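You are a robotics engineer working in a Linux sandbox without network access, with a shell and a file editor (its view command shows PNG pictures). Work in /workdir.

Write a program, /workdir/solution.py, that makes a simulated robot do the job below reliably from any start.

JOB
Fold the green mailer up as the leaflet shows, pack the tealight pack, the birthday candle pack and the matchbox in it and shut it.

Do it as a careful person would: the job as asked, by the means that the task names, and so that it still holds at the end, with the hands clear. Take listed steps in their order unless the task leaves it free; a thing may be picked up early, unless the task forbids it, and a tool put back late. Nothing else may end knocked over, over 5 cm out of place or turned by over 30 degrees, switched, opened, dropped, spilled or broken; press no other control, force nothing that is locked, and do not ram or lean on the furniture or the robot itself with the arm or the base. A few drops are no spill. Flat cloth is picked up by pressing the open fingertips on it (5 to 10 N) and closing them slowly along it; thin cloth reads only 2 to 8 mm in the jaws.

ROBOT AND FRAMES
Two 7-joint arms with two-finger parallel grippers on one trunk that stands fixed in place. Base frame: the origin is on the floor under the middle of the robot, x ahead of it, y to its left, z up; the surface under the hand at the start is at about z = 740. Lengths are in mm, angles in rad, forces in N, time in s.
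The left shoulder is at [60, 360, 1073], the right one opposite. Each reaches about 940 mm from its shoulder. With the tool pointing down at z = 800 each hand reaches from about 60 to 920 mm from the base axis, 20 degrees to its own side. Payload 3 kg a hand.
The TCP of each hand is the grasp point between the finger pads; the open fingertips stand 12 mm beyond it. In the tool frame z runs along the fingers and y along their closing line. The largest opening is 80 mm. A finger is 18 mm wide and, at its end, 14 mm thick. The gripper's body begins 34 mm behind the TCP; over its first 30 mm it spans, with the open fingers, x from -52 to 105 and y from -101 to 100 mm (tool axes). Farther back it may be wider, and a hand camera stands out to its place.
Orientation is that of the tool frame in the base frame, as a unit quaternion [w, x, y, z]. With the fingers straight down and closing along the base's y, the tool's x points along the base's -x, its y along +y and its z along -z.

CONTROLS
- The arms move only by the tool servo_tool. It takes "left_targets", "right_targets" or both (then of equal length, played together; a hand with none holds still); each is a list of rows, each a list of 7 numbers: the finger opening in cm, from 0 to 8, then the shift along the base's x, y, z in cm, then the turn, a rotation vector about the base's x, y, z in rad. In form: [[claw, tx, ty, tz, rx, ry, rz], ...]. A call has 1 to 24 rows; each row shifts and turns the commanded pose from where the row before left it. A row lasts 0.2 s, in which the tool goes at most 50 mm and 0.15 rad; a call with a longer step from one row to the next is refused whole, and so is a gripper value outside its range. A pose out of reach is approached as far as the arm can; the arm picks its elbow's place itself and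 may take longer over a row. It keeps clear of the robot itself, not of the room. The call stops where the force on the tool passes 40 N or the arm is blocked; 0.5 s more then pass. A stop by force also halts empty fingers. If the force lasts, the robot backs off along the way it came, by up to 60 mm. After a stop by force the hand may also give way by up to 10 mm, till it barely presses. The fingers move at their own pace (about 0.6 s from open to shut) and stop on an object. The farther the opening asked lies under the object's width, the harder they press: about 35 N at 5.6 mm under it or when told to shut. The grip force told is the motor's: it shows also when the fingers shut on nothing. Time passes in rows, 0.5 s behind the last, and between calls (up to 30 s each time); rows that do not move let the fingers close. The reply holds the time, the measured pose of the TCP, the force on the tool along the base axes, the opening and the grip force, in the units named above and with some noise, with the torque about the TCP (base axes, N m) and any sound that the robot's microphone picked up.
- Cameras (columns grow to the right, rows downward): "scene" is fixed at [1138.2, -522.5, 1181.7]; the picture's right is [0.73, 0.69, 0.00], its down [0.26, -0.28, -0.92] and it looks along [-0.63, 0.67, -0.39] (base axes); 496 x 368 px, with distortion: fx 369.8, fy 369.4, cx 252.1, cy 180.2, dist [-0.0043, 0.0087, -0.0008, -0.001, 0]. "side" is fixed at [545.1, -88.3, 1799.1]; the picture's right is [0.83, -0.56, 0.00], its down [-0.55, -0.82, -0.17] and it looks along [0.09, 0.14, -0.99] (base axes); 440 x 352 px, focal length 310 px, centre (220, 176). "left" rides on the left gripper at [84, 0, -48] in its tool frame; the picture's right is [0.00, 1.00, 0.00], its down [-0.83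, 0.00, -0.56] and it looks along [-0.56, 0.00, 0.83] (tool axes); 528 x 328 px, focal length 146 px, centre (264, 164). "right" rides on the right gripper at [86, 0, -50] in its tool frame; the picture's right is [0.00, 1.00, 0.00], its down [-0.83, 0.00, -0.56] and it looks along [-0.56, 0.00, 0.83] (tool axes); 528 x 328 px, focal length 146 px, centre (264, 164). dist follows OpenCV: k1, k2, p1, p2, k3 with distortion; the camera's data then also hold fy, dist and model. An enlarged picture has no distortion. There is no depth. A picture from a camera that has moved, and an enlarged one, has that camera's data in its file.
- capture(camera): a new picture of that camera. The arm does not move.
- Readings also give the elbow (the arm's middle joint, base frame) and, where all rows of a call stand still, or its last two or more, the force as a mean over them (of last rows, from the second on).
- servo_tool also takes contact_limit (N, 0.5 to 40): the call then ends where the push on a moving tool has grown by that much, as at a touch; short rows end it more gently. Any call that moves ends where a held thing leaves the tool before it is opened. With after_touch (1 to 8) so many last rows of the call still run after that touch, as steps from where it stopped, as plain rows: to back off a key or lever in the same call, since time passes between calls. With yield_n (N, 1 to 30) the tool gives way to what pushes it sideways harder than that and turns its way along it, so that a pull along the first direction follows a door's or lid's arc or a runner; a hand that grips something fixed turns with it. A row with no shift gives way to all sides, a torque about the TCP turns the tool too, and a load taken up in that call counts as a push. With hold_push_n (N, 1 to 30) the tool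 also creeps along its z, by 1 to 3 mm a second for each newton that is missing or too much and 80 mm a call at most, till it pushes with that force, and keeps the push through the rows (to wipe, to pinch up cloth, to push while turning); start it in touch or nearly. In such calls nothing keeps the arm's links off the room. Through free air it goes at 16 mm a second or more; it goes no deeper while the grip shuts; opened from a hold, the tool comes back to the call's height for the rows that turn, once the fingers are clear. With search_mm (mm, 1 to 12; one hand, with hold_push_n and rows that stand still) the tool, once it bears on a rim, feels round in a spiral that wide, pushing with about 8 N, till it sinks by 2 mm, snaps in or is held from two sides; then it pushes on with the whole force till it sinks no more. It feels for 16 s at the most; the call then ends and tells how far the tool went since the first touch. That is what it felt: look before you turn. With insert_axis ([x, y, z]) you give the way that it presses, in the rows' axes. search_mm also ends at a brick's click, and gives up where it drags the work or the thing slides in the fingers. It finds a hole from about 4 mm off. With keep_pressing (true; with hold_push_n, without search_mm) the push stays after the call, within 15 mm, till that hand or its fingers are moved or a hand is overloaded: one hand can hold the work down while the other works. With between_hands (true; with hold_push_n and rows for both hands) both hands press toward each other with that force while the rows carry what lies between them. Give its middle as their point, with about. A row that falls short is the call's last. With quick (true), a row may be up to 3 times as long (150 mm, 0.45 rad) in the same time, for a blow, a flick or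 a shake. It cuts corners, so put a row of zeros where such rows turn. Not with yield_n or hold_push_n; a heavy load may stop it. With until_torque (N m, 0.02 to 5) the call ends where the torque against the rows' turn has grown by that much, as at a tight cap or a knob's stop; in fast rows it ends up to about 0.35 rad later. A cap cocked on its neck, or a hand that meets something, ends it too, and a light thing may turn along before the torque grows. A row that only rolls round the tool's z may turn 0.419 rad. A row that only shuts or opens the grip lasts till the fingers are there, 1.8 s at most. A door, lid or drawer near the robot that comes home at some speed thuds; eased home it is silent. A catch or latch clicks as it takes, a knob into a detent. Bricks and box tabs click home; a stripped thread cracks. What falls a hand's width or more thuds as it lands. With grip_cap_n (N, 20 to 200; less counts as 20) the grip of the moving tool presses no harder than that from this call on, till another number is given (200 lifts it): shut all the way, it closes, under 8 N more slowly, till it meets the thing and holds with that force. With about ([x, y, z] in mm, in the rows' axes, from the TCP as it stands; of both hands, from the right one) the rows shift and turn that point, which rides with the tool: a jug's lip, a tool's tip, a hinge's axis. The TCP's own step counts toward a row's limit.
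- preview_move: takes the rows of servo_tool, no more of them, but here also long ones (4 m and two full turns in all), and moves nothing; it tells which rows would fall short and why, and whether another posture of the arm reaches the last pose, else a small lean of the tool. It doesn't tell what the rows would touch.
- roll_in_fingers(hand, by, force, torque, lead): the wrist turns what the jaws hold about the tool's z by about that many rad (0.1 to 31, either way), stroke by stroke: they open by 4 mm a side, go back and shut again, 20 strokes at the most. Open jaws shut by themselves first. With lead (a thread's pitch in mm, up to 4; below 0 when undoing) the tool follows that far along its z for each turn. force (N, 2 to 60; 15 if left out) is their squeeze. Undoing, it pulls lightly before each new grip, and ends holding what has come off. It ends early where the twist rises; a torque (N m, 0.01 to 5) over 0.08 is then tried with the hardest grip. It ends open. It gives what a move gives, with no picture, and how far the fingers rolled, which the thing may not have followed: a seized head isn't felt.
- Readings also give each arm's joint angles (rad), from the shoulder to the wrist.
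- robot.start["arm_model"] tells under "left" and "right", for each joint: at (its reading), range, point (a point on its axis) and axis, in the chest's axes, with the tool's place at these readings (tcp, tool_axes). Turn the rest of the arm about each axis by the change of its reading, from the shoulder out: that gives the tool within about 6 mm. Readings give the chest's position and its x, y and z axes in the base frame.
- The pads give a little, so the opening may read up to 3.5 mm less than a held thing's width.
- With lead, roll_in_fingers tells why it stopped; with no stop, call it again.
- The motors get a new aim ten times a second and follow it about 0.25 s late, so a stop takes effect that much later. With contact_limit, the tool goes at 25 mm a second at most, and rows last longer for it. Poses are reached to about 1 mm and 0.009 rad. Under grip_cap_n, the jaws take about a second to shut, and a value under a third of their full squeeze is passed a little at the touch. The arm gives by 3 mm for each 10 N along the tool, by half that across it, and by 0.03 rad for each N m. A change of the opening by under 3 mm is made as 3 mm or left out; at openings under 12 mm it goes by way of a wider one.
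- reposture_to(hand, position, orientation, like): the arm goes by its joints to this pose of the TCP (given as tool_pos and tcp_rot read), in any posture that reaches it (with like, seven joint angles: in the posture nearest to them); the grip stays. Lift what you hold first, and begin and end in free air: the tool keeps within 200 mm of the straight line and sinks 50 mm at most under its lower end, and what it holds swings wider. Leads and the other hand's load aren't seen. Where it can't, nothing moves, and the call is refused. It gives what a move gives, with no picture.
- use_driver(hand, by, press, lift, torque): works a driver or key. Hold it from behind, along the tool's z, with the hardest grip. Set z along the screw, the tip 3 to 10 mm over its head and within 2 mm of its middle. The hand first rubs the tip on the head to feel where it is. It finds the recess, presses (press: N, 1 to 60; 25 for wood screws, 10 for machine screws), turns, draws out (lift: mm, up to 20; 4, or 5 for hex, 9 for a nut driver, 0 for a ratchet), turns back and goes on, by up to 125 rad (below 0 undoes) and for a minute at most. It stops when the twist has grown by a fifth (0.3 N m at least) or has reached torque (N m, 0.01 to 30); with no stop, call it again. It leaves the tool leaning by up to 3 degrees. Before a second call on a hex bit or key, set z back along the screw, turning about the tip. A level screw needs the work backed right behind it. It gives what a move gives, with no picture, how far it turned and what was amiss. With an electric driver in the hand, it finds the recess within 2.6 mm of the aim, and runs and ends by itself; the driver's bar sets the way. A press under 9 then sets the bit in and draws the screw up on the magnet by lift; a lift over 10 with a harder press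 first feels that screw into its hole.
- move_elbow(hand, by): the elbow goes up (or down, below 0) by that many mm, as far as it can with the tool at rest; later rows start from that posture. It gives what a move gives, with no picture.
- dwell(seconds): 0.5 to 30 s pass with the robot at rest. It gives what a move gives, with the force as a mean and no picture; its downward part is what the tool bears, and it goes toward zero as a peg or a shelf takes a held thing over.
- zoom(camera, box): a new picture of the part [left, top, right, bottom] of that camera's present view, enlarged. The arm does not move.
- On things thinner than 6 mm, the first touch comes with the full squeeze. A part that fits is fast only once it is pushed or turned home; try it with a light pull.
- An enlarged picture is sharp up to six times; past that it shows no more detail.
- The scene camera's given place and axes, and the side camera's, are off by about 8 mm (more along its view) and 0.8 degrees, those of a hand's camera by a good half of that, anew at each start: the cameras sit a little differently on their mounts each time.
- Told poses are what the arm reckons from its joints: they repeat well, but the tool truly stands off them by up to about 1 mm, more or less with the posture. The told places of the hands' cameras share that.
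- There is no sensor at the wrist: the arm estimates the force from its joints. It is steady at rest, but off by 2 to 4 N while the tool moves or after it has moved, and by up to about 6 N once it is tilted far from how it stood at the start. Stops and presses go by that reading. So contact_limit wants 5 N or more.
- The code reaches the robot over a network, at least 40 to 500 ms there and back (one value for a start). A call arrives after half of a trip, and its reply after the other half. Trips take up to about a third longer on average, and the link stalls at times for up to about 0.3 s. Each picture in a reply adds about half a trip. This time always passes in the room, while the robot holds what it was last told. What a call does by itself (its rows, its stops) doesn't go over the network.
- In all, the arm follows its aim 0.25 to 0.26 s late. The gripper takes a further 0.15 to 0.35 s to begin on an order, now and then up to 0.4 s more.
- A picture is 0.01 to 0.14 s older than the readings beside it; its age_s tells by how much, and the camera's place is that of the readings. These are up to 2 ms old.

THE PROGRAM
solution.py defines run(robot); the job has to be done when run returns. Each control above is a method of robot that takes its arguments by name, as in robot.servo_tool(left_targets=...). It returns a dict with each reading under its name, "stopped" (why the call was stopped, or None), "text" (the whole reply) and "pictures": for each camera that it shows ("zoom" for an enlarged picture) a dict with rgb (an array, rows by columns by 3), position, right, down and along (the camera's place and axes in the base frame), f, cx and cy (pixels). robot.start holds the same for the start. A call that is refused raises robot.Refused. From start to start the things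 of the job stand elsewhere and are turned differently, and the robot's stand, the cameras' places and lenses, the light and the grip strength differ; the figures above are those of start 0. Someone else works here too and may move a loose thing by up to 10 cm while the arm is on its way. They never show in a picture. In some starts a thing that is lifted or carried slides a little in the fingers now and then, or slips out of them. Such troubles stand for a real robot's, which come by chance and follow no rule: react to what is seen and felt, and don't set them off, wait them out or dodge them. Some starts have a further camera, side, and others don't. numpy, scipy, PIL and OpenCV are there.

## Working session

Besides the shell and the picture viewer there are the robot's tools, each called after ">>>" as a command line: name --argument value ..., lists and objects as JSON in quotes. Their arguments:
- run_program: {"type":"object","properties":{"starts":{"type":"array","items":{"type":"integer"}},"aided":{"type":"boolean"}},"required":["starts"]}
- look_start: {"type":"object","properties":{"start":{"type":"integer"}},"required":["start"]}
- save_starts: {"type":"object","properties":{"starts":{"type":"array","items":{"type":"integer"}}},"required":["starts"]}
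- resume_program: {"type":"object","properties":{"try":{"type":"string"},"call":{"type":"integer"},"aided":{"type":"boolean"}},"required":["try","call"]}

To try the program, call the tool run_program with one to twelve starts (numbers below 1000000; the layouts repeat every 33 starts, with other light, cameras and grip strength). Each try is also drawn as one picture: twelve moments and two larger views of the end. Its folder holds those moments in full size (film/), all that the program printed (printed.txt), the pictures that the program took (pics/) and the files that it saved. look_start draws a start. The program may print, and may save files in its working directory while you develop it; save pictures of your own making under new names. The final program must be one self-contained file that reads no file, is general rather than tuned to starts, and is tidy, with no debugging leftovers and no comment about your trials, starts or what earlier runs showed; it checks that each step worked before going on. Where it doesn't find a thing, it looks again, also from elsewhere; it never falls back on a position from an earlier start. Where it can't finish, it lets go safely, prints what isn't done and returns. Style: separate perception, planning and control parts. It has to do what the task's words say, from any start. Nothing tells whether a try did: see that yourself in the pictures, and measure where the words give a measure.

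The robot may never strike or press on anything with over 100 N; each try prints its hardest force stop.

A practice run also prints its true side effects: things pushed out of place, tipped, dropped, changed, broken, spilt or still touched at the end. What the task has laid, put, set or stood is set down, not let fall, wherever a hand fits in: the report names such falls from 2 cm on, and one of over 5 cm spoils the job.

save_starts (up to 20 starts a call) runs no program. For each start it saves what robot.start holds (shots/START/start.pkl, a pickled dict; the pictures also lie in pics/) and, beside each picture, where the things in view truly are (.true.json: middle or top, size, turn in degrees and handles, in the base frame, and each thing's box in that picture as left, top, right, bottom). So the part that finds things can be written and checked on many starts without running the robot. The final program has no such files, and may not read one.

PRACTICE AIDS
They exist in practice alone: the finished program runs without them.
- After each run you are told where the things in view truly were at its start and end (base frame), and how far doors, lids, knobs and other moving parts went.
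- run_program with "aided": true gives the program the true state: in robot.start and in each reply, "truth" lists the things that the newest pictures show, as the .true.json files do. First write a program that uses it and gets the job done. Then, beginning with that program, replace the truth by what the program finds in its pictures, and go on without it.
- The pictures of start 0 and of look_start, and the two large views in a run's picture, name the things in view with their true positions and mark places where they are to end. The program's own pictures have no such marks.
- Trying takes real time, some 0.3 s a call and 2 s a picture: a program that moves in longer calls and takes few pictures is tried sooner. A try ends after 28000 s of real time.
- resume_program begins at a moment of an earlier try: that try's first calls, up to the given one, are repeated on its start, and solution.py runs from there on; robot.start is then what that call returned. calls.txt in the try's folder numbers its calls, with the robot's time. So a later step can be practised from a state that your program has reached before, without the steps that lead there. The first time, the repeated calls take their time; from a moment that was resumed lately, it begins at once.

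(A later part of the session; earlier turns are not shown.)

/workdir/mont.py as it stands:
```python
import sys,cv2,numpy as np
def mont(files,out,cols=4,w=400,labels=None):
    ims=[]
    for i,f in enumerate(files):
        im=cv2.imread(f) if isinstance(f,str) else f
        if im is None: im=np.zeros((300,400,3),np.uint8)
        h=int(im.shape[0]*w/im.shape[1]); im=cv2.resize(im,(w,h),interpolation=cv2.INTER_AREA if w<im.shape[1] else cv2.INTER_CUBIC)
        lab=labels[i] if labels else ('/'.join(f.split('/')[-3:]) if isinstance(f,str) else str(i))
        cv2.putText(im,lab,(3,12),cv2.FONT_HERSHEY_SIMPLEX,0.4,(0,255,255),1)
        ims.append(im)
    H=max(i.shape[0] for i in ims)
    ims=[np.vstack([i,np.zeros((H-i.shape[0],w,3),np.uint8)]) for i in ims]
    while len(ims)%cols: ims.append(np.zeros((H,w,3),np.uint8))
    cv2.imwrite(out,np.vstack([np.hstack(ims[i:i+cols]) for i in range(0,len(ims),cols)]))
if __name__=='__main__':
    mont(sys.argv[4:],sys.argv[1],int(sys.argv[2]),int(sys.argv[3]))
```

View /tmp/m.png

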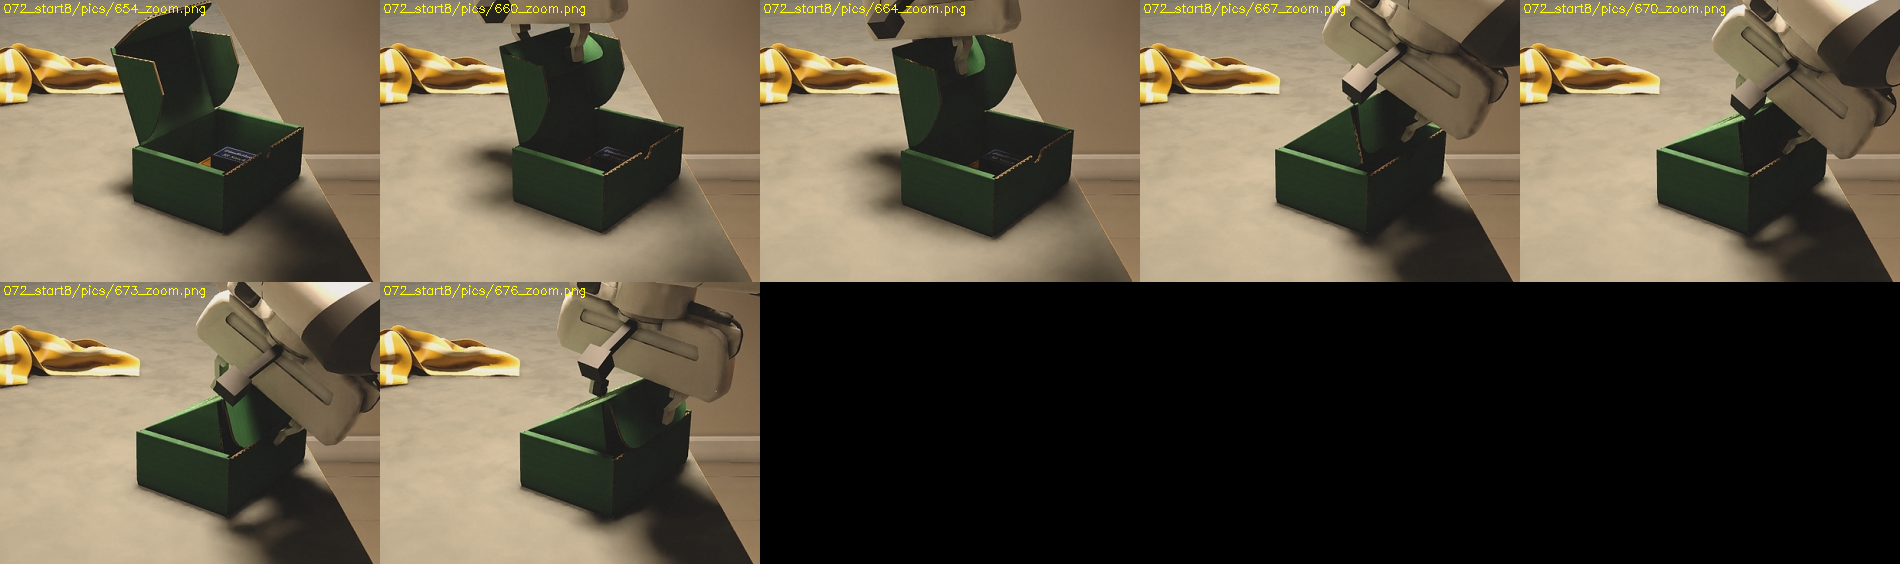

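```bash
cd /workdir; ls; ls src dev; wc -l src/* dev/*.py; cat mk.sh; cat last.sh
```

```text
dev
last.sh
mk.sh
mont.py
pics
runs
shots
solution.py
src
start0
dev:
aid.py
chk.py
e1.py
e10.py
e11.py
e2.py
e3.py
e4.py
e5.py
e6.py
e7.py
e8.py
e9.py
exp.py
geo.py
kin.py
lib0.py
off.py
old_ear.py
seq.py
util.py
x1.py
x2.py
x3.py
x4.py
x5.py
x6.py
x7.py

src:
a_geometry.py
b_arm.py
d_moves.py
e_planner.py
f_control.py
g_job.py
  204 src/a_geometry.py
  110 src/b_arm.py
  450 src/d_moves.py
  165 src/e_planner.py
  112 src/f_control.py
   49 src/g_job.py
   72 dev/aid.py
    8 dev/chk.py
   22 dev/e1.py
   26 dev/e10.py
   20 dev/e11.py
   16 dev/e2.py
   17 dev/e3.py
   28 dev/e4.py
   16 dev/e5.py
   18 dev/e6.py
   32 dev/e7.py
   20 dev/e8.py
   28 dev/e9.py
   36 dev/exp.py
   79 dev/geo.py
   41 dev/kin.py
  105 dev/lib0.py
   70 dev/off.py
   55 dev/old_ear.py
   26 dev/seq.py
   12 dev/util.py
    2 dev/x1.py
   15 dev/x2.py
    4 dev/x3.py
    4 dev/x4.py
   10 dev/x5.py
    6 dev/x6.py
    3 dev/x7.py
 1881 total
#!/bin/bash
cd /workdir; cat src/[a-g]_*.py dev/aid.py "$@" > solution.py
#!/bin/bash
# usage: last.sh cols width [n pics] [run dir]
cd /workdir; d=${4:-$(ls -d runs/* | tail -1)}; echo $d
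python3 mont.py /tmp/m.png ${1:-3} ${2:-450} $(ls $d/pics/*zoom.png | tail -${3:-12})
```

```bash
cd /workdir; cat src/a_geometry.py src/b_arm.py
```

```text
"""Folds the green mailer, packs the three small packs into it and shuts it.

Parts: geometry and models, perception, planning, control, and the job itself.
Lengths are in mm and angles in degrees, except for joint angles (rad).
The mailer frame has its origin on the table under the middle of the box's
base, x along its long side, y towards the lid and z up.
"""
import itertools
import math
import re
from collections import namedtuple

import cv2
import numpy as np
from scipy import ndimage, optimize
from scipy.spatial.transform import Rotation

HANDS = ("left", "right")
TABLE_Z = 740.0
UP = np.array([0.0, 0.0, 1.0])


class Failure(Exception):
    """A step that cannot be done or did not work."""


# ----------------------------------------------------------------- geometry

def turn(axis, degrees):
    axis = np.eye(3)["xyz".index(axis)] if isinstance(axis, str) else unit(axis)
    return Rotation.from_rotvec(axis * math.radians(degrees)).as_matrix()


def unit(v):
    return np.asarray(v, float) / np.linalg.norm(v)


def heading(degrees):
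    return np.array([math.cos(math.radians(degrees)), math.sin(math.radians(degrees)), 0.0])


def cos_sin(degrees):
    return math.cos(math.radians(degrees)), math.sin(math.radians(degrees))


def rigid(R=np.eye(3), p=(0, 0, 0)):
    T = np.eye(4)
    T[:3, :3], T[:3, 3] = R, p
    return T


def apply(T, points):
    return np.asarray(points, float) @ T[:3, :3].T + T[:3, 3]


def on_table(x, y, yaw):
    return rigid(turn("z", yaw), (x, y, TABLE_Z))


def yaw_of(T):
    return math.degrees(math.atan2(T[1, 0], T[0, 0]))


def wrap(degrees):
    return (degrees + 180.0) % 360.0 - 180.0


def ramp(x, *knots):
    """Piecewise linear function through the knots (x, value)."""
    return float(np.interp(x, *zip(*knots)))


def inside(polygon, points):
    """Signed distance of points to a polygon in the plane, positive within."""
    outline = np.asarray(polygon, np.float32)
    return np.array([cv2.pointPolygonTest(outline, (float(x), float(y)), True)
                     for x, y in np.asarray(points)[:, :2]])


def along_outline(polygon, spacing):
    corners = np.asarray(polygon, float)
    parts = []
    for a, b in zip(corners, np.roll(corners, -1, 0)):
        n = max(1, round(np.linalg.norm(b - a) / spacing))
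        parts.append(a + (b - a) * np.arange(n)[:, None] / n)
    return np.vstack(parts)


def within_outline(polygon, spacing, margin=0.0):
    low, high = np.min(polygon, 0), np.max(polygon, 0)
    axes = [np.linspace(a, b, 2 * max(1, round((b - a) / spacing)) + 1)[1::2] for a, b in zip(low, high)]
    grid = np.stack(np.meshgrid(*axes), -1).reshape(-1, 2)
    return grid[inside(polygon, grid) > margin]


def at_height(points, z):
    return np.c_[points, np.full(len(points), float(z))]


class Pose(namedtuple("Pose", "p R w")):
    """Place and axes of a tool, and the opening of its jaws."""

    def moved(self, shift):
        return Pose(self.p + np.asarray(shift, float), self.R, self.w)

    def backed(self, distance):
        return self.moved(-distance * self.R[:, 2])

    def opened(self, w):
        return Pose(self.p, self.R, w)

    def under(self, T):
        return Pose(apply(T, self.p), T[:3, :3] @ self.R, self.w)

    def mirrored(self):
        flip = np.diag([-1.0, 1.0, 1.0])
        return Pose(flip @ self.p, flip @ self.R @ np.diag([1.0, -1.0, 1.0]), self.w)

    def steps_to(self, other, shift, angle):
        """How many equal steps of at most that shift and angle (rad) lead to the other pose."""
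        turned = Rotation.from_matrix(other.R @ self.R.T).magnitude()
        return max(1, math.ceil(max(np.linalg.norm(other.p - self.p) / shift, turned / angle) - 1e-6))

    def towards(self, other, part):
        vector = Rotation.from_matrix(other.R @ self.R.T).as_rotvec()
        R = Rotation.from_rotvec(vector * part).as_matrix() @ self.R
        return Pose(self.p + (other.p - self.p) * part, R, other.w)


def subdivide(paths, shift, angle):
    """Cuts paths of poses that are played together into short steps; the first poses are left out."""
    length = max(len(path) for path in paths.values())
    padded = {key: list(path) + [path[-1]] * (length - len(path)) for key, path in paths.items()}
    steps = {key: [] for key in paths}
    for i in range(1, length):
        n = max(path[i - 1].steps_to(path[i], shift, angle) for path in padded.values())
        for key, path in padded.items():
            steps[key] += [path[i - 1].towards(path[i], (k + 1) / n) for k in range(n)]
    return steps


# ------------------------------------------------------- model of the mailer

CARD = 3.0
Panel = namedtuple("Panel", "parent hinge axis outline")


def rectangle(x0, x1, y0, y1):
    return [(x0, y0), (x1, y0), (x1, y1), (x0, y1)]


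def mailer_panels():
    """The panels of the flat blank; the names of the side panels end in the sign of their x."""
    ear = [(85, 61.5), (137, 61.5), (139, 64), (139, 106), (115, 119.5), (85, 121)]
    wing = [(77, 126), (87, 128.5), (98, 134), (109, 143), (116, 153), (122, 167), (128, 189),
            (131, 211), (77, 231)]
    tuck = [(72, 238.6), (72, 277), (69, 287), (62, 294), (52, 297)]
    notch = [(-11, -123.4), (-8, -116), (0, -112.4), (8, -116), (11, -123.4)]
    panels = {
        "base": Panel(None, None, None, rectangle(-88.3, 88.3, -59, 59)),
        "front": Panel("base", (0, -59), (-1, 0), [(-85, -123.4)] + notch + [(85, -123.4), (85, -59), (-85, -59)]),
        "back": Panel("base", (0, 59), (1, 0), rectangle(-85, 85, 59, 124)),
        "lid": Panel("back", (0, 124), (1, 0), rectangle(-77, 77, 124, 238.6)),
        "tuck": Panel("lid", (0, 238.6), (1, 0), tuck + [(-x, y) for x, y in tuck[::-1]]),
    }
    for side, g in (("+", 1), ("-", -1)):
        for name, parent, x, outline in (
                ("front_ear", "front", 85, [(x, -y) for x, y in ear]),
                ("back_ear", "back", 85, ear),
                ("outer", "base", 88.3, rectangle(88.3, 153.2, -60.5, 60.5)),
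                ("top", "outer" + side, 153.2, rectangle(153.2, 160, -56, 56)),
                ("inner", "top" + side, 160, [(160, -56), (222, -53), (222, 53), (160, 56)]),
                ("wing", "lid", 77, wing)):
            panels[name + side] = Panel(parent, (g * x, 0), (0, -g), [(g * x, y) for x, y in outline])
    return panels


PANELS = mailer_panels()
PANEL_POINTS = {name: at_height(np.vstack([along_outline(p.outline, 12), within_outline(p.outline, 20)]), CARD / 2)
                for name, p in PANELS.items()}


def panel_frames(folds):
    """For each panel, the motion from the flat blank to its place with these fold angles."""
    frames = {"base": np.eye(4)}
    for name, panel in PANELS.items():
        if panel.parent:
            c, s = cos_sin(folds.get(name, 0.0))
            ax, ay = panel.axis
            K = np.array([[0, 0, ay], [0, 0, -ax], [-ay, ax, 0]], float)
            R = np.eye(3) + s * K + (1 - c) * K @ K
            hinge = np.array([*panel.hinge, CARD / 2])
            frames[name] = frames[panel.parent] @ rigid(R, hinge - R @ hinge)
    return frames


def mailer_points(folds):
    return np.vstack([apply(T, PANEL_POINTS[name]) for name, T in panel_frames(folds).items()])


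def other_side(name):
    return name.translate(str.maketrans("+-", "-+"))


# ---------------------------------------------------------- model of an arm

TIP, PALM, FINGER = 12.0, 34.0, 14.0
HAND_BALLS = np.array(
    [(0, y, z, r) for y in (-76, -38, 0, 38, 76) for z, r in ((-56, 27), (-80, 31))]
    + [(-34, 0, -52, 22), (-34, 0, -70, 22), (94, 0, -62, 22), (58, 0, -80, 22), (0, 0, -125, 48), (0, 0, -165, 48)]
    + [(0, y, -16, 20) for y in (-45, 0, 45)], float)


class Arm:
    """Kinematics of one arm, for many postures at once, and balls that cover it."""

    def __init__(self, start, hand):
        model = start["arm_model"][hand]
        chest = rigid(np.array(start["chest axes"], float).T, start["chest position"])
        self.rest = np.array(model["at"], float)
        self.low, self.high = np.array(model["range"], float).T
        self.point = apply(chest, model["point"])
        self.axis = np.array([unit(chest[:3, :3] @ a) for a in model["axis"]])
        axes = Rotation.from_matrix(np.array(model["tool_axes"], float).T).as_matrix()
        self.tool = chest @ rigid(axes, model["tcp"])
        self.cross = np.array([np.cross(np.eye(3), a) for a in self.axis])
        self.sign = 1 if hand == "right" else -1
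        balls = self.cover()
        self.link = np.array([b[0] for b in balls])
        self.centre = np.array([b[1] for b in balls])
        self.radius = np.array([b[2] for b in balls], float)

    def cover(self):
        shoulder, elbow, wrist = self.point[1], self.point[3], self.point[5]
        fore = self.axis[4] * np.sign(self.axis[4] @ (wrist - elbow))
        side, across = self.axis[5] * self.sign, np.cross(fore, self.axis[5])
        z = self.tool[:3, 2]
        flange = self.tool[:3, 3] - 207 * z
        balls = [(0, shoulder - UP * t, 85) for t in (0, 120, 240)]
        balls += [(2, shoulder + unit(self.point[2] - shoulder) * t, 70) for t in (100, 200, 280)]
        balls += [(3, elbow + self.axis[3] * t, 66) for t in (-55, 0, 55)]
        balls += [(4, wrist - fore * t + side * y, r) for t, y, r in (
            (330, 0, 60), (280, 0, 60), (230, 0, 60), (180, 25, 58), (135, 58, 50), (90, 85, 42), (55, 92, 40), (0, 55, 56))]
        balls += [(4, wrist + 20 * d + 100 * side, 35) for d in (fore, -fore, across, -across)]
        balls += [(5, wrist + unit(flange - wrist) * t + side * y, 56) for t, y in ((0, 5), (0, -35), (44, -25))]
        balls += [(5, flange + z * t, 50) for t in (-38, 0)]
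        fittings = [(-46, -46 * self.sign, -122, 32), (0, 60 * self.sign, -112, 18), (0, 90 * self.sign, -112, 18)]
        return balls + [(6, apply(self.tool, b[:3]), b[3]) for b in list(HAND_BALLS) + fittings]

    def links(self, q):
        d = (np.atleast_2d(q) - self.rest)[:, :, None, None]
        steps = np.zeros(d.shape[:2] + (4, 4))
        steps[..., :3, :3] = np.eye(3) + np.sin(d) * self.cross + (1 - np.cos(d)) * (self.cross @ self.cross)
        steps[..., :3, 3] = self.point - np.einsum("njab,jb->nja", steps[..., :3, :3], self.point)
        steps[..., 3, 3] = 1
        for j in range(1, 7):
            steps[:, j] = steps[:, j - 1] @ steps[:, j]
        return steps

    def pose(self, q, w=0.0):
        T = self.links(q)[0, 6] @ self.tool
        return Pose(T[:3, 3], T[:3, :3], w)

    def balls(self, q):
        T = self.links(q)[:, self.link]
        return np.einsum("nkab,kb->nka", T[..., :3, :3], self.centre) + T[..., :3, 3]

    def solve(self, q, pose, rounds):
        """Moves the postures q to a pose by least joint motion, as the robot's controller does."""
        for i in range(rounds + 1):
            T = self.links(q)
            tool = T[:, 6] @ self.tool
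            error = np.c_[(pose.p - tool[:, :3, 3]) / 300,
                          Rotation.from_matrix(pose.R @ tool[:, :3, :3].transpose(0, 2, 1)).as_rotvec()]
            size = np.linalg.norm(error, axis=1)
            if i == rounds or size.max() < 1e-3:
                return q, size < 0.01
            axis = np.einsum("njab,jb->nja", T[..., :3, :3], self.axis)
            point = np.einsum("njab,jb->nja", T[..., :3, :3], self.point) + T[..., :3, 3]
            J = np.concatenate([np.cross(axis, tool[:, None, :3, 3] - point) / 300, axis], 2)
            error *= np.minimum(1, 0.4 / np.maximum(size, 1e-9))[:, None]
            weights = np.linalg.solve(J.transpose(0, 2, 1) @ J + 1e-3 * np.eye(6), error[..., None])
            q = np.clip(q + (J @ weights)[..., 0], self.low, self.high)

    def postures(self, pose):
        """Distinct postures with the elbow up that reach a pose."""
        offset = pose.p - self.point[0]
        bearing = math.atan2(offset[1], offset[0]) * self.axis[0][2]
        seeds = np.array([(bearing + swing, 0.3, -swing, 1.9, twist, 1.1, spin)
                          for swing in np.linspace(-1.5, 1.5, 7) for twist in (-1.4, 0, 1.4)
                          for spin in (-2.8, -0.8, 1.2)])
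        q, reached = self.solve(seeds, pose, 30)
        found = []
        for posture in q[reached]:
            if all(np.abs(posture - other).max() > 0.2 for other in found):
                found.append(posture)
        return np.array(found).reshape(-1, 7)

    def freedom(self, q):
        """Distance of each posture from the joints' limits and from the stretched elbow."""
        return np.minimum(np.minimum(q - self.low, (self.high - q) * [1, 1, 1, 2.5, 1, 1, 1]).min(-1), q[..., 3] - 0.65)

    def own_gap(self, balls):
        near, far = self.link == 6, (self.link <= 3) | ((self.link == 4) & (self.radius >= 58))
        return gap(balls[..., near, :], self.radius[near], balls[..., far, :], self.radius[far])


def gap(centres_a, radii_a, centres_b, radii_b):
    """Least distance between two sets of balls; leading axes are kept."""
    squares = ((centres_a ** 2).sum(-1)[..., :, None] + (centres_b ** 2).sum(-1)[..., None, :]
               - 2 * centres_a @ np.swapaxes(centres_b, -1, -2))
    return (np.sqrt(np.maximum(squares, 0)) - radii_a[:, None] - radii_b).min((-1, -2))
```

```bash
cd /workdir; cat src/d_moves.py
```

```text
# ------------------------------------------ planning: the moves of each step
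# A step is a script for a working hand and a holding hand, written in the
# mailer frame for the side of positive x and mirrored for the other.

FIRM, GENTLE = 200, 20
Move = namedtuple("Move", "work hold step rest limit push grip click dwell width free note",
                  defaults=((), (), 45.0, 0, None, None, FIRM, False, 0.0, None, False, None))
ARM_STIFFNESS = 3.0
RIM, GRIP_DEPTH = 66.5, 7.0
WALLS_UP = [{"front": 85, "back": 82, "lid": -12}]


class Script:
    def __init__(self, moves, states, penalty=0.0):
        self.moves, self.states, self.penalty = moves, states, penalty

    def mirrored(self):
        moves = [m._replace(work=[p.mirrored() for p in m.work], hold=[p.mirrored() for p in m.hold]) for m in self.moves]
        return Script(moves, [{other_side(k): v for k, v in folds.items()} for folds in self.states], self.penalty)

    def on(self, side):
        return self if side == "+" else self.mirrored()

    def card_points(self):
        return np.vstack([mailer_points(folds)[::3] for folds in self.states])

    def free_poses(self):
        """The working hand's poses in the moves that may not touch the mailer."""
        poses, last = [], cruising(self.moves[0].work[0])
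        for move in self.moves:
            if move.free:
                poses += subdivide({"work": [last, *move.work]}, 25, 0.2)["work"]
            last = move.work[-1] if move.work else last
        return poses

    def sketch(self):
        """Both hands' poses in step with each other, from cruising height down and up again."""
        paths = {role: [getattr(self.moves[0], role)[0]] for role in ("work", "hold") if getattr(self.moves[0], role)}
        for move in self.moves:
            for i in range(max(len(move.work), len(move.hold))):
                for role, path in paths.items():
                    poses = getattr(move, role)
                    path.append(poses[min(i, len(poses) - 1)] if poses else path[-1])
        return {role: [cruising(path[0])] + path[1:] + [cruising(path[-1])] for role, path in paths.items()}


def spaced(first, last, step):
    return np.linspace(first, last, math.ceil(abs(last - first) / step) + 1)


def downward(camera):
    """Fingers down, with the camera's side of the hand at this heading."""
    return turn("z", camera) @ np.diag([1.0, -1.0, -1.0])


def leaning(R, towards, degrees):
    return turn(heading(towards + 90), degrees) @ R


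def placed(point, R, w, local=(0, 0, TIP)):
    """The pose that puts a point of the tool at a place."""
    return Pose(np.asarray(point, float) - R @ np.asarray(local, float), R, w)


def on_panel(folds, name, x, y, z=CARD / 2):
    return apply(panel_frames(folds)[name], (x, y, z))


def outer_face(point, push, camera, slope, w=0.0, overlap=0.0):
    """A finger's outer face at a point, facing the heading push and leaning back by slope."""
    R = leaning(downward(push + 90 * camera), push + 180, slope)
    return placed(point, R, w, (0, camera * (w / 2 + FINGER), TIP - overlap))


def poking(point, push, R):
    """The shut fingertips behind a point of a panel that they push along its normal push."""
    local = R.T @ push
    return placed(point - push * (9 * abs(local[0]) + FINGER * abs(local[1])), R, 0.0)


class Press:
    """Both open fingertips pressing card on the table; the wrist leans to the heading towards."""

    def __init__(self, x, y, towards, lean=38.0, newtons=14.0, w=80.0):
        R = leaning(downward(towards + 180), towards, lean)
        self.touching = placed((x, y, CARD - 0.8), R, w, (-9 if lean > 0 else 9, 0, TIP))
        self.over = self.touching.moved(UP * 25)
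        self.newtons = newtons

    def down(self):
        return [Move(hold=[self.touching.moved(UP * 5)], step=12),
                Move(hold=[self.touching.moved(-UP * self.newtons / ARM_STIFFNESS)], step=1.5)]

    def up(self):
        return [Move(hold=[self.over])]


class WallGrip:
    """Jaws round a wall, which they hold upright and press on the table; grip gives their pose
    for an angle of the wall and an opening."""

    def __init__(self, grip, angle, newtons=9.0):
        self.grip, self.angle, self.sink = grip, angle, UP * newtons / ARM_STIFFNESS
        self.over = grip(angle, 40).backed(30).moved(UP * 15)

    def down(self):
        return [Move(hold=[self.grip(self.angle, 40)], step=12), Move(hold=[self.grip(self.angle, 0)], rest=4),
                Move(hold=[self.grip(self.angle, 0).moved(-self.sink / 2), self.grip(90, 0).moved(-self.sink)], step=3)]

    def up(self):
        return [Move(hold=[self.grip(90, 0)]), Move(hold=[self.grip(90, 40)], rest=3),
                Move(hold=[self.grip(90, 40).backed(30).moved(UP * 15)], step=15)]


class Pinch:
    """Jaws round a panel, where it stands."""

    def __init__(self, grip):
        self.grip = grip
        self.over = grip.opened(60).backed(45)

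    def down(self):
        return [Move(hold=[self.grip.opened(60)], step=12), Move(hold=[self.grip], rest=4), Move(hold=[self.grip.moved(-UP)])]

    def up(self):
        return [Move(hold=[self.grip.opened(60)], rest=3), Move(hold=[self.over], step=15)]


def front_grip(folds, x, lean, camera):
    return WallGrip(lambda angle, w: pinching({"front": angle}, "front", x, -116, 270 - lean, camera, w), folds["front"])


def ear_grip(folds, elevation):
    """Holds the back wall by its ear of negative x, as long as that is not turned in."""
    return WallGrip(lambda angle, w: pinching({"back": angle}, "back_ear+", 127, 98, elevation, -1, w).mirrored(),
                    folds["back"], 12.0)


class Flap:
    """A finger's outer face working a flap that lies on the table and points to the heading out."""

    def __init__(self, x, y, out, length, camera, w=80.0):
        self.hinge, self.out, self.length, self.camera, self.w = np.array([x, y, 0.0]), out, length, camera, w

    def finger(self, angle, radius, slope, feed=0.0, overlap=0.0):
        c, s = cos_sin(angle)
        point = self.hinge + heading(self.out) * (radius * c + CARD / 2 * s - feed) + UP * (CARD / 2 * (1 - c) + radius * s)
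        return outer_face(point, self.out + 180, self.camera, slope, self.w, overlap)

    def at(self, angle, slid=5.0):
        """The finger pushing the flap, once that is off the table."""
        if angle >= 90:
            return self.finger(angle, self.length - 11, 0, slid)
        return self.finger(angle, self.length, ramp(angle, (10, 0), (42, 6), (60, 10), (90, 0)), slid,
                           ramp(angle, (10, 6), (20, 11)))

    def lift(self, top, slid=5.0):
        """The finger bears on the cut edge and takes it up by friction, then pushes on to the angle top."""
        apart = self.finger(0, self.length + 7, -1)
        arc = [self.finger(a, self.length - ramp(a, (0, 4), (42, 3)), ramp(a, (0, -1), (6, 0), (42, 6)),
                           ramp(a, (0, 0), (6, 3), (42, 7))) for a in range(0, 43, 2)]
        onward = [self.finger(a, self.length, ramp(a, (42, 6), (60, 10), (90, 0)), ramp(a, (42, 9), (75, slid)),
                              ramp(a, (42, 2), (85, 11))) if a < 90 else self.at(a, slid)
                  for a in spaced(50, top, 10)]
        return [Move(work=[apart.moved(UP * 6)], step=12),
                Move(work=[apart, self.finger(0, self.length + 1, -1), self.finger(0, self.length - 2, -1)], step=3.5),
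                Move(work=arc[:5], step=1.0, rest=3), Move(work=arc[5:], step=3.5, note="caught"),
                Move(work=onward, step=10)]

    def over(self):
        return self.finger(0, self.length + 7, -1).moved(UP * 25)


def pinching(folds, name, x, y, elevation, camera, w):
    """Jaws round a side panel at a point of the flat blank; the wrist lies outward, turned towards the lid."""
    to_wrist, side = heading(elevation), heading(elevation + 90 * camera)
    R = np.c_[side, np.cross(-to_wrist, side), -to_wrist]
    return Pose(np.array([x, y, CARD / 2]), R, w).under(panel_frames(folds)[name])


def flap_holder(x=-195.0):
    """Holds the blank by the flat side flap of negative x, clear of the walls and the lid."""
    return Press(x, 0, 180, 30, 16)


def base_holder(x):
    """Holds the box by its base, close behind the front wall."""
    return Press(x, -25, 90, -10, 16)


def held(hold, first, moves, entry=None):
    """The moves of the working hand, from the pose first on, while the other hand holds the card down."""
    approach = [entry, first] if entry else [first]
    return [Move(work=approach, hold=[hold.over]), *hold.down(), *moves, *hold.up()]


def fold_front():
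    """Lifts the front wall and bends it far over, so that it springs back to upright. The holding
    hand starts on the base and then makes room."""
    scripts = []
    for y, lean in ((125, 30), (150, 15)):
        for side, camera in itertools.product("+-", (1, -1)):
            wall, near, far = Flap(28, -59, 270, 64.4, camera), Press(28, 45, 90, 30), Press(28, y, 90, lean)
            moves = [Move(work=[wall.over()], hold=[near.over]), *near.down(), *wall.lift(62),
                     Move(work=[wall.at(45), wall.at(30, -8)], step=8), *near.up(), Move(hold=[far.over]), *far.down(),
                     Move(work=[wall.at(a) for a in spaced(30, 154, 10)], step=8, dwell=7.0, note="pushed"),
                     Move(work=[wall.at(a) for a in (130, 110, 90, 65)] + [wall.at(65).moved((0, -12, 15))], step=14),
                     *far.up()]
            scripts.append(Script(moves, [{"front": 90}]).on(side))
    return scripts


def slide(folds, way):
    """Takes the mailer by its front wall and slides it through the places of way, given in its own frame."""
    scripts = []
    for x, lean in ((30, 0), (-30, 0), (30, -25), (-30, 25)):
        for camera in (1, -1):
            grip = pinching(folds, "front", x, -112, 270 - lean, camera, 0.0)
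            last = grip.under(way[-1])
            moves = [Move(work=[grip.opened(40).backed(45)]), Move(work=[grip.opened(40)], step=12), Move(work=[grip], rest=4),
                     Move(work=[grip.under(place) for place in way], step=12, rest=2, note="slid"),
                     Move(work=[last.opened(40)], rest=3), Move(work=[last.opened(40).backed(45)], step=15)]
            scripts.append(Script(moves, [folds]))
    return scripts


def stand_wing(side):
    """Lifts a wing of the lid off the table, to serve as a handle for the back wall."""
    scripts = []
    for hold in (Press(-50, 185, 225, 38), Press(-60, 200, 180, 38), Press(-50, 170, 270, 38)):
        for camera in (1, -1):
            wing = Flap(77, 202, 0, 53.8, camera)
            moves = wing.lift(125)
            moves[-1] = moves[-1]._replace(note="pushed")
            moves.append(Move(work=[wing.at(90), wing.at(50), wing.at(50).moved((12, 0, 10))], step=12))
            scripts.append(Script(held(hold, wing.over(), moves), [{"front": 85, "wing+": 90}]).on(side))
    return scripts


def fold_back(side):
    """Swings the back wall far over by the lid's wing; the lid is bent back, so that it stays out of the way."""
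    def grip(back, lid, wing, w=0.0):
        return pinching({"back": back, "lid": lid, "wing+": wing}, "wing+", 115, 200, elevation, camera, w)

    def swung(back):
        lid = ramp(back, (0, 0), (30, -5), (105, -26), (155, -42))
        return grip(back, lid, ramp(back, (0, 74), (40, 60), (100, 30)))

    scripts = []
    hold = base_holder(-32)
    for elevation, camera in ((30, -1), (15, -1), (15, 1)):
        moves = [Move(work=[grip(0, 0, 72, 50).backed(45)], hold=[hold.over]), *hold.down(),
                 Move(work=[grip(0, 0, 72, 50)], step=12), Move(work=[swung(0)], rest=5, note="gripped"),
                 Move(work=[swung(back) for back in spaced(0, 116, 8)], step=12, note="upright"),
                 Move(work=[swung(118)], rest=1),
                 Move(hold=[hold.over, hold.over.moved((0, 0, 50)), hold.over.moved((-40, -70, 110))], step=25, note="left"),
                 Move(work=[swung(back) for back in spaced(122, 152, 6)], step=8, dwell=7.0, note="pushed"),
                 Move(work=[grip(back, ramp(back, (90, -15), (155, -42)), 30) for back in spaced(145, 90, 10)], step=12),
                 Move(work=[grip(90, -15, 30, 50)], rest=4), Move(work=[grip(90, -15, 30, 50).backed(50)], step=15)]
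        scripts.append(Script(moves, [{"front": 85}]).on(side))
    return scripts


EAR_POKES = {  # by the ear's angle: the heading of the wrist and its lean
    "front": [((0, -30, 35), (90, -30, 35), (125, -28, 28))],
    "back": [((0, -5, 41), (20, -5, 40), (40, -5, 35), (60, -15, 25), (80, -38, 15), (100, -48, 15), (125, -68, 15))],
}


def fold_ear(wall, side, folds, first):
    """Turns an ear of an upright wall in, and far enough for it to stay in. The fingertips keep to one
    spot on the ear, for any sliding would tip the wall."""
    name, sign = wall + "_ear+", 1 if wall == "back" else -1
    found = folds[wall] if first or wall == "back" else 90

    def poke(ear):
        towards, lean = (np.interp(ear, *np.array(style).T[[0, k]]) for k in (1, 2))
        T = panel_frames({wall: ramp(ear, (10, found), (70, max(found, 87))), name: ear})[name]
        return poking(apply(T, (132.5, sign * 91, 0)), T[:3, 2], leaning(downward(towards), towards, lean))

    holds = [flap_holder(x) for x in (-170, -205)] if first else [front_grip(folds, -60, 40, camera) for camera in (-1, 1)]
    scripts = []
    for style in EAR_POKES[wall]:
        behind = poke(0).moved((2, 20 * sign, 0))
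        moves = [Move(work=[behind], step=20), Move(work=[poke(ear) for ear in spaced(0, 126, 9)], step=9, dwell=6.0, note="pushed"),
                 Move(work=[poke(ear) for ear in (110, 90, 70, 58)] + [poke(58).backed(40)], step=14)]
        scripts += [Script(held(hold, behind.moved((35, 0, 35)), moves), WALLS_UP).on(side) for hold in holds]
    return scripts


def raise_side(side, folds):
    """Stands the tip of a side flap up as a handle, and carries the outer wall up by it."""
    def grip(outer, w=0.0):
        inner = ramp(outer, (0, 56), (20, 46), (88, 15))
        return pinching({"outer+": outer, "top+": 8, "inner+": inner}, "inner+", 211, 0, 0, -1, w)

    flap = Flap(160, 0, 0, 62, 1)
    moves = flap.lift(95) + [
        Move(work=[flap.at(70), flap.at(40).moved((10, 0, 0)), flap.at(40).moved((10, 0, 35))], step=12),
        Move(work=[grip(0, 70).backed(45)]), Move(work=[grip(0, 70)], step=12), Move(work=[grip(0)], rest=4),
        Move(work=[grip(outer) for outer in spaced(0, 88, 8)], step=10, dwell=4.0, note="carried"),
        Move(work=[grip(outer) for outer in (75, 65, 55)], step=12), Move(work=[grip(55, 50)], rest=3),
        Move(work=[grip(55, 50).backed(45)], step=15)]
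    return [Script(held(front_grip(folds, -60, 40, camera), flap.over(), moves), WALLS_UP).on(side)
            for camera in (-1, 1)]


def roll_side(side, folds, first):
    """Rolls a raised side flap over the ears. One finger bends the inner wall over and down while the
    other backs the outer wall; the palm flattens the wall's top, and the jaws bring the tabs to their slots."""
    def astride(z, slope, w, x=90.3):
        return placed((x, 0, z), leaning(downward(270), 0, slope), w, (0, -w / 2, TIP))

    def upright(z, w):
        return Pose(np.array([84.5, 0.0, z]), downward(270), w)

    moves = [
        Move(work=[astride(38, 35, 60, 120)], step=10),
        Move(work=[astride(37, 35, 60)], step=6, note="backed"),
        Move(work=[astride(35, 28, 56), astride(32, 20, 52), astride(30, 10, 47), astride(29, 0, 42)], step=4, note="over"),
        Move(work=[astride(29, 0, w) for w in range(38, 13, -4)], rest=2, note="closing"),
        Move(work=[upright(39, 14)], step=2), Move(work=[upright(35, 14)], push=14.0, rest=8),
        Move(work=[upright(35, 34)], push=24.0, rest=23, dwell=6.0, note="flat"),
        Move(work=[upright(35, 34)], push=4.0, rest=10), Move(work=[upright(35, 20)], push=4.0, rest=4),
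        Move(work=[upright(35, 0)], push=3.0, rest=10, note="shut"),
        Move(work=[upright(35, 0)], push=18.0, rest=8, grip=GENTLE),
        Move(work=[upright(35, 0)], push=28.0, rest=23, grip=GENTLE, click=True, note="clicked"),
        Move(work=[upright(35, 14)], push=20.0, rest=15, dwell=3.0, note="seated"),
        Move(work=[upright(42, 26)], rest=3), Move(work=[upright(90, 26)], step=12)]
    holds = [ear_grip(folds, elevation) for elevation in (55, 60)] if first else [
        front_grip(folds, -60, 40, camera) for camera in (-1, 1)]
    return [Script(held(hold, astride(38, 35, 60, 250), moves), WALLS_UP).on(side) for hold in holds]


def walled(folds):
    """The fold angles of the box with all four walls done."""
    done = {name + side: 90 for name in ("outer", "top", "inner", "front_ear", "back_ear") for side in "+-"}
    return {**folds, **done}


def pack(size, origin, slot, gates, folds):
    """Takes a pack by the top of its long sides and carries it, by way of a gate, to its slot in the box.
    There the hand's camera is over the front wall, and the palm stays over the rim."""
    _, width, height = size
    scripts = []
    for lean, flip, gate in itertools.product((0, 6), (0, 180), gates):
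        grip = placed((0, 0, height - GRIP_DEPTH), leaning(downward(flip), flip, lean), width + 18)
        taking, leaving = grip.under(origin), grip.under(rigid(turn("z", 270 - flip), slot))
        leaving = leaving.moved(UP * max(0.0, RIM + 2.5 + 0.4 * lean - PALM - leaving.p[2]))
        lifted, passing, over = (Pose(np.array([*p[:2], RIM + 35]), pose.R, 0.0)
                                 for p, pose in ((taking.p, taking), (gate, leaving), (leaving.p, leaving)))
        moves = [Move(work=[Pose(np.array([*gate, RIM + 90]), taking.R, taking.w), lifted.opened(taking.w)], free=True),
                 Move(work=[taking.moved(UP * 12)], step=20, free=True), Move(work=[taking], step=5, limit=10.0),
                 Move(work=[taking.opened(0)], rest=7, grip=GENTLE, width=width, note="taken"),
                 Move(work=[lifted], step=15, grip=GENTLE, width=width),
                 Move(work=[passing], step=25, grip=GENTLE, width=width, free=True),
                 Move(work=[Pose(over.p - (0, 35, 0), over.R, 0.0)], step=25, grip=GENTLE, width=width),
                 Move(work=[over], step=12, grip=GENTLE, width=width, note="over"),
                 Move(work=[leaving.opened(0)], step=10, limit=10.0, grip=GENTLE, width=width),
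                 Move(work=[leaving.opened(width + 6)], rest=3, grip=GENTLE, note="left"),
                 Move(work=[over.opened(width + 6)], step=15)]
        scripts.append(Script(moves, [folds], lean / 100))
    return scripts


def drag(size, origin, shift, towards, folds):
    """Presses the shut fingertips on a pack and draws it over the table; the wrist leans to the heading towards."""
    scripts = []
    for lean, roll in itertools.product((20, 35), (0, 180)):
        R = leaning(downward(towards + roll), towards, lean)
        touching = placed(origin[:3, 3] + UP * size[2], R, 0.0, (-9 if roll else 9, 0, TIP))
        pressing = touching.moved(-UP * 7 / ARM_STIFFNESS)
        moves = [Move(work=[touching.moved(heading(towards) * 90 + UP * 130), touching.moved(UP * 40)], free=True),
                 Move(work=[touching.moved(UP * 6)], step=15), Move(work=[pressing], step=2, rest=2),
                 Move(work=[pressing.moved(shift)], step=8, rest=2, free=True, note="drawn"),
                 Move(work=[touching.moved(shift + UP * 30)], step=10),
                 Move(work=[cruising(touching.moved(shift + heading(towards) * 40))], free=True)]
        scripts.append(Script(moves, [folds]))
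    return scripts


def fold_wing(side, folds):
    """Bends a wing of the lid far over, while the other hand holds the lid by the tuck flap."""
    lid = {name: folds[name] for name in ("back", "lid", "tuck")}
    first = min(folds["wing" + side], 60) - 10

    def poke(wing):
        T = panel_frames({**lid, "wing+": wing})["wing+"]
        towards = ramp(wing, (0, 15), (60, -15), (120, -45), (153, -55))
        return poking(apply(T, (123, 201, 0)), T[:3, 2], leaning(downward(towards), towards, lean))

    scripts = []
    for (x, elevation, lean), camera in itertools.product(((-15, 110, 40), (-45, 130, 40), (-45, 130, 28)), (1, -1)):
        hold, behind = Pinch(pinching(lid, "tuck", x, 286, elevation, camera, 0.0)), poke(first - 20)
        moves = [Move(work=[behind], step=15),
                 Move(work=[poke(wing) for wing in spaced(first, 153, 9)], step=9, dwell=6.0, note="pushed"),
                 Move(work=[poke(wing) for wing in (130, 110, 90, 70)] + [poke(70).backed(40)], step=14)]
        scripts.append(Script(held(hold, behind.backed(50), moves), [walled(lid)]).on(side))
    return scripts


def bend_tuck(folds):
    """Takes the tuck flap by its edge and turns it over; the lid leans back meanwhile, to spare the wrist."""
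    def grip(tuck, w=0.0):
        lid = ramp(tuck, (folds["tuck"], folds["lid"]), (40, -20), (120, -42))
        return pinching({"back": folds["back"], "lid": lid, "tuck": tuck}, "tuck", 0, 287, elevation, camera, w)

    scripts = []
    for elevation, camera in itertools.product((90, 70, 110), (1, -1)):
        moves = [Move(work=[grip(folds["tuck"], 60).backed(50)]), Move(work=[grip(folds["tuck"], 60)], step=12),
                 Move(work=[grip(folds["tuck"])], rest=4, width=CARD),
                 Move(work=[grip(tuck) for tuck in spaced(folds["tuck"], 120, 8)], step=10, dwell=6.0, note="turned"),
                 Move(work=[grip(tuck) for tuck in (105, 90, 70)], step=12), Move(work=[grip(70, 50)], rest=3),
                 Move(work=[grip(70, 50).backed(45)], step=15)]
        scripts.append(Script(moves, [walled(folds)]))
    return scripts


def shut_lid(folds):
    """Takes the lid and the tuck flap between the fingertips like a roof, creases the flap, lowers both
    till the flap's edge is behind the front wall, and presses the lid home with the rear finger.
    The fingertips keep to their spots, just so far from the ridge that the palm keeps the box from sliding."""
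    def spots(lid, tuck, reach=48.0):
        frames = panel_frames({"back": 90, "lid": lid, "tuck": tuck})
        return apply(frames["tuck"], (0, 238.6 + reach, 0)), apply(frames["lid"], (0, 238.6 - reach, 0))

    def finger(point, rear, tilt, w):
        return placed(point, leaning(downward(90 + 90 * camera), 270, tilt), w, (0, rear * camera * w / 2, TIP))

    def roof(lid, tuck, reach=48.0):
        front, rear = spots(lid, tuck, reach)
        return finger(front, -1, lid - (180 - tuck) / 2, np.linalg.norm(rear - front))

    def pressing(lid, tilt):
        return finger(spots(lid, 0)[1], 1, tilt, 72)

    found, bent = min(folds["lid"] + folds["back"] - 90, -5), min(folds["tuck"], 110)
    scripts = []
    for camera in (1, -1):
        down = [finger(spots(ramp(tuck, (bent, found), (145, -8)), tuck, ramp(tuck, (100, 35), (145, 40)))[0], -1,
                       ramp(tuck, (125, 0), (145, -8)), ramp(tuck, (125, 72), (145, 50))) for tuck in spaced(bent, 145, 7)]
        moves = [Move(work=[down[0].moved(UP * 25)]), Move(work=down, step=6, note="down"),
                 Move(work=[roof(-5, 147, 40), roof(-2, 152, 41), roof(0, 158, 42), roof(0, 158)], step=3, rest=2, dwell=6.0, note="creased"),
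                 Move(work=[roof(lid, ramp(lid, (0, 157), (35, 150), (57, 114), (64, 111))) for lid in spaced(0, 57, 3)], step=6, note="half"),
                 Move(work=[roof(lid, ramp(lid, (57, 114), (64, 111))) for lid in (59, 61, 63, 64)], step=3, limit=15.0, note="in"),
                 Move(work=[finger(spots(64, 0)[1], 1, 29.5, w) for w in (61, 65, 69, 72)], step=4, rest=2, note="apart"),
                 Move(work=[pressing(lid, ramp(lid, (64, 29.5), (85, 0))) for lid in spaced(64, 91, 3)], step=4, limit=25.0, dwell=6.0, note="shut"),
                 Move(work=[pressing(90, 0).moved(UP * 40)], step=8)]
        scripts.append(Script(moves, [walled(folds)]))
    return scripts
```

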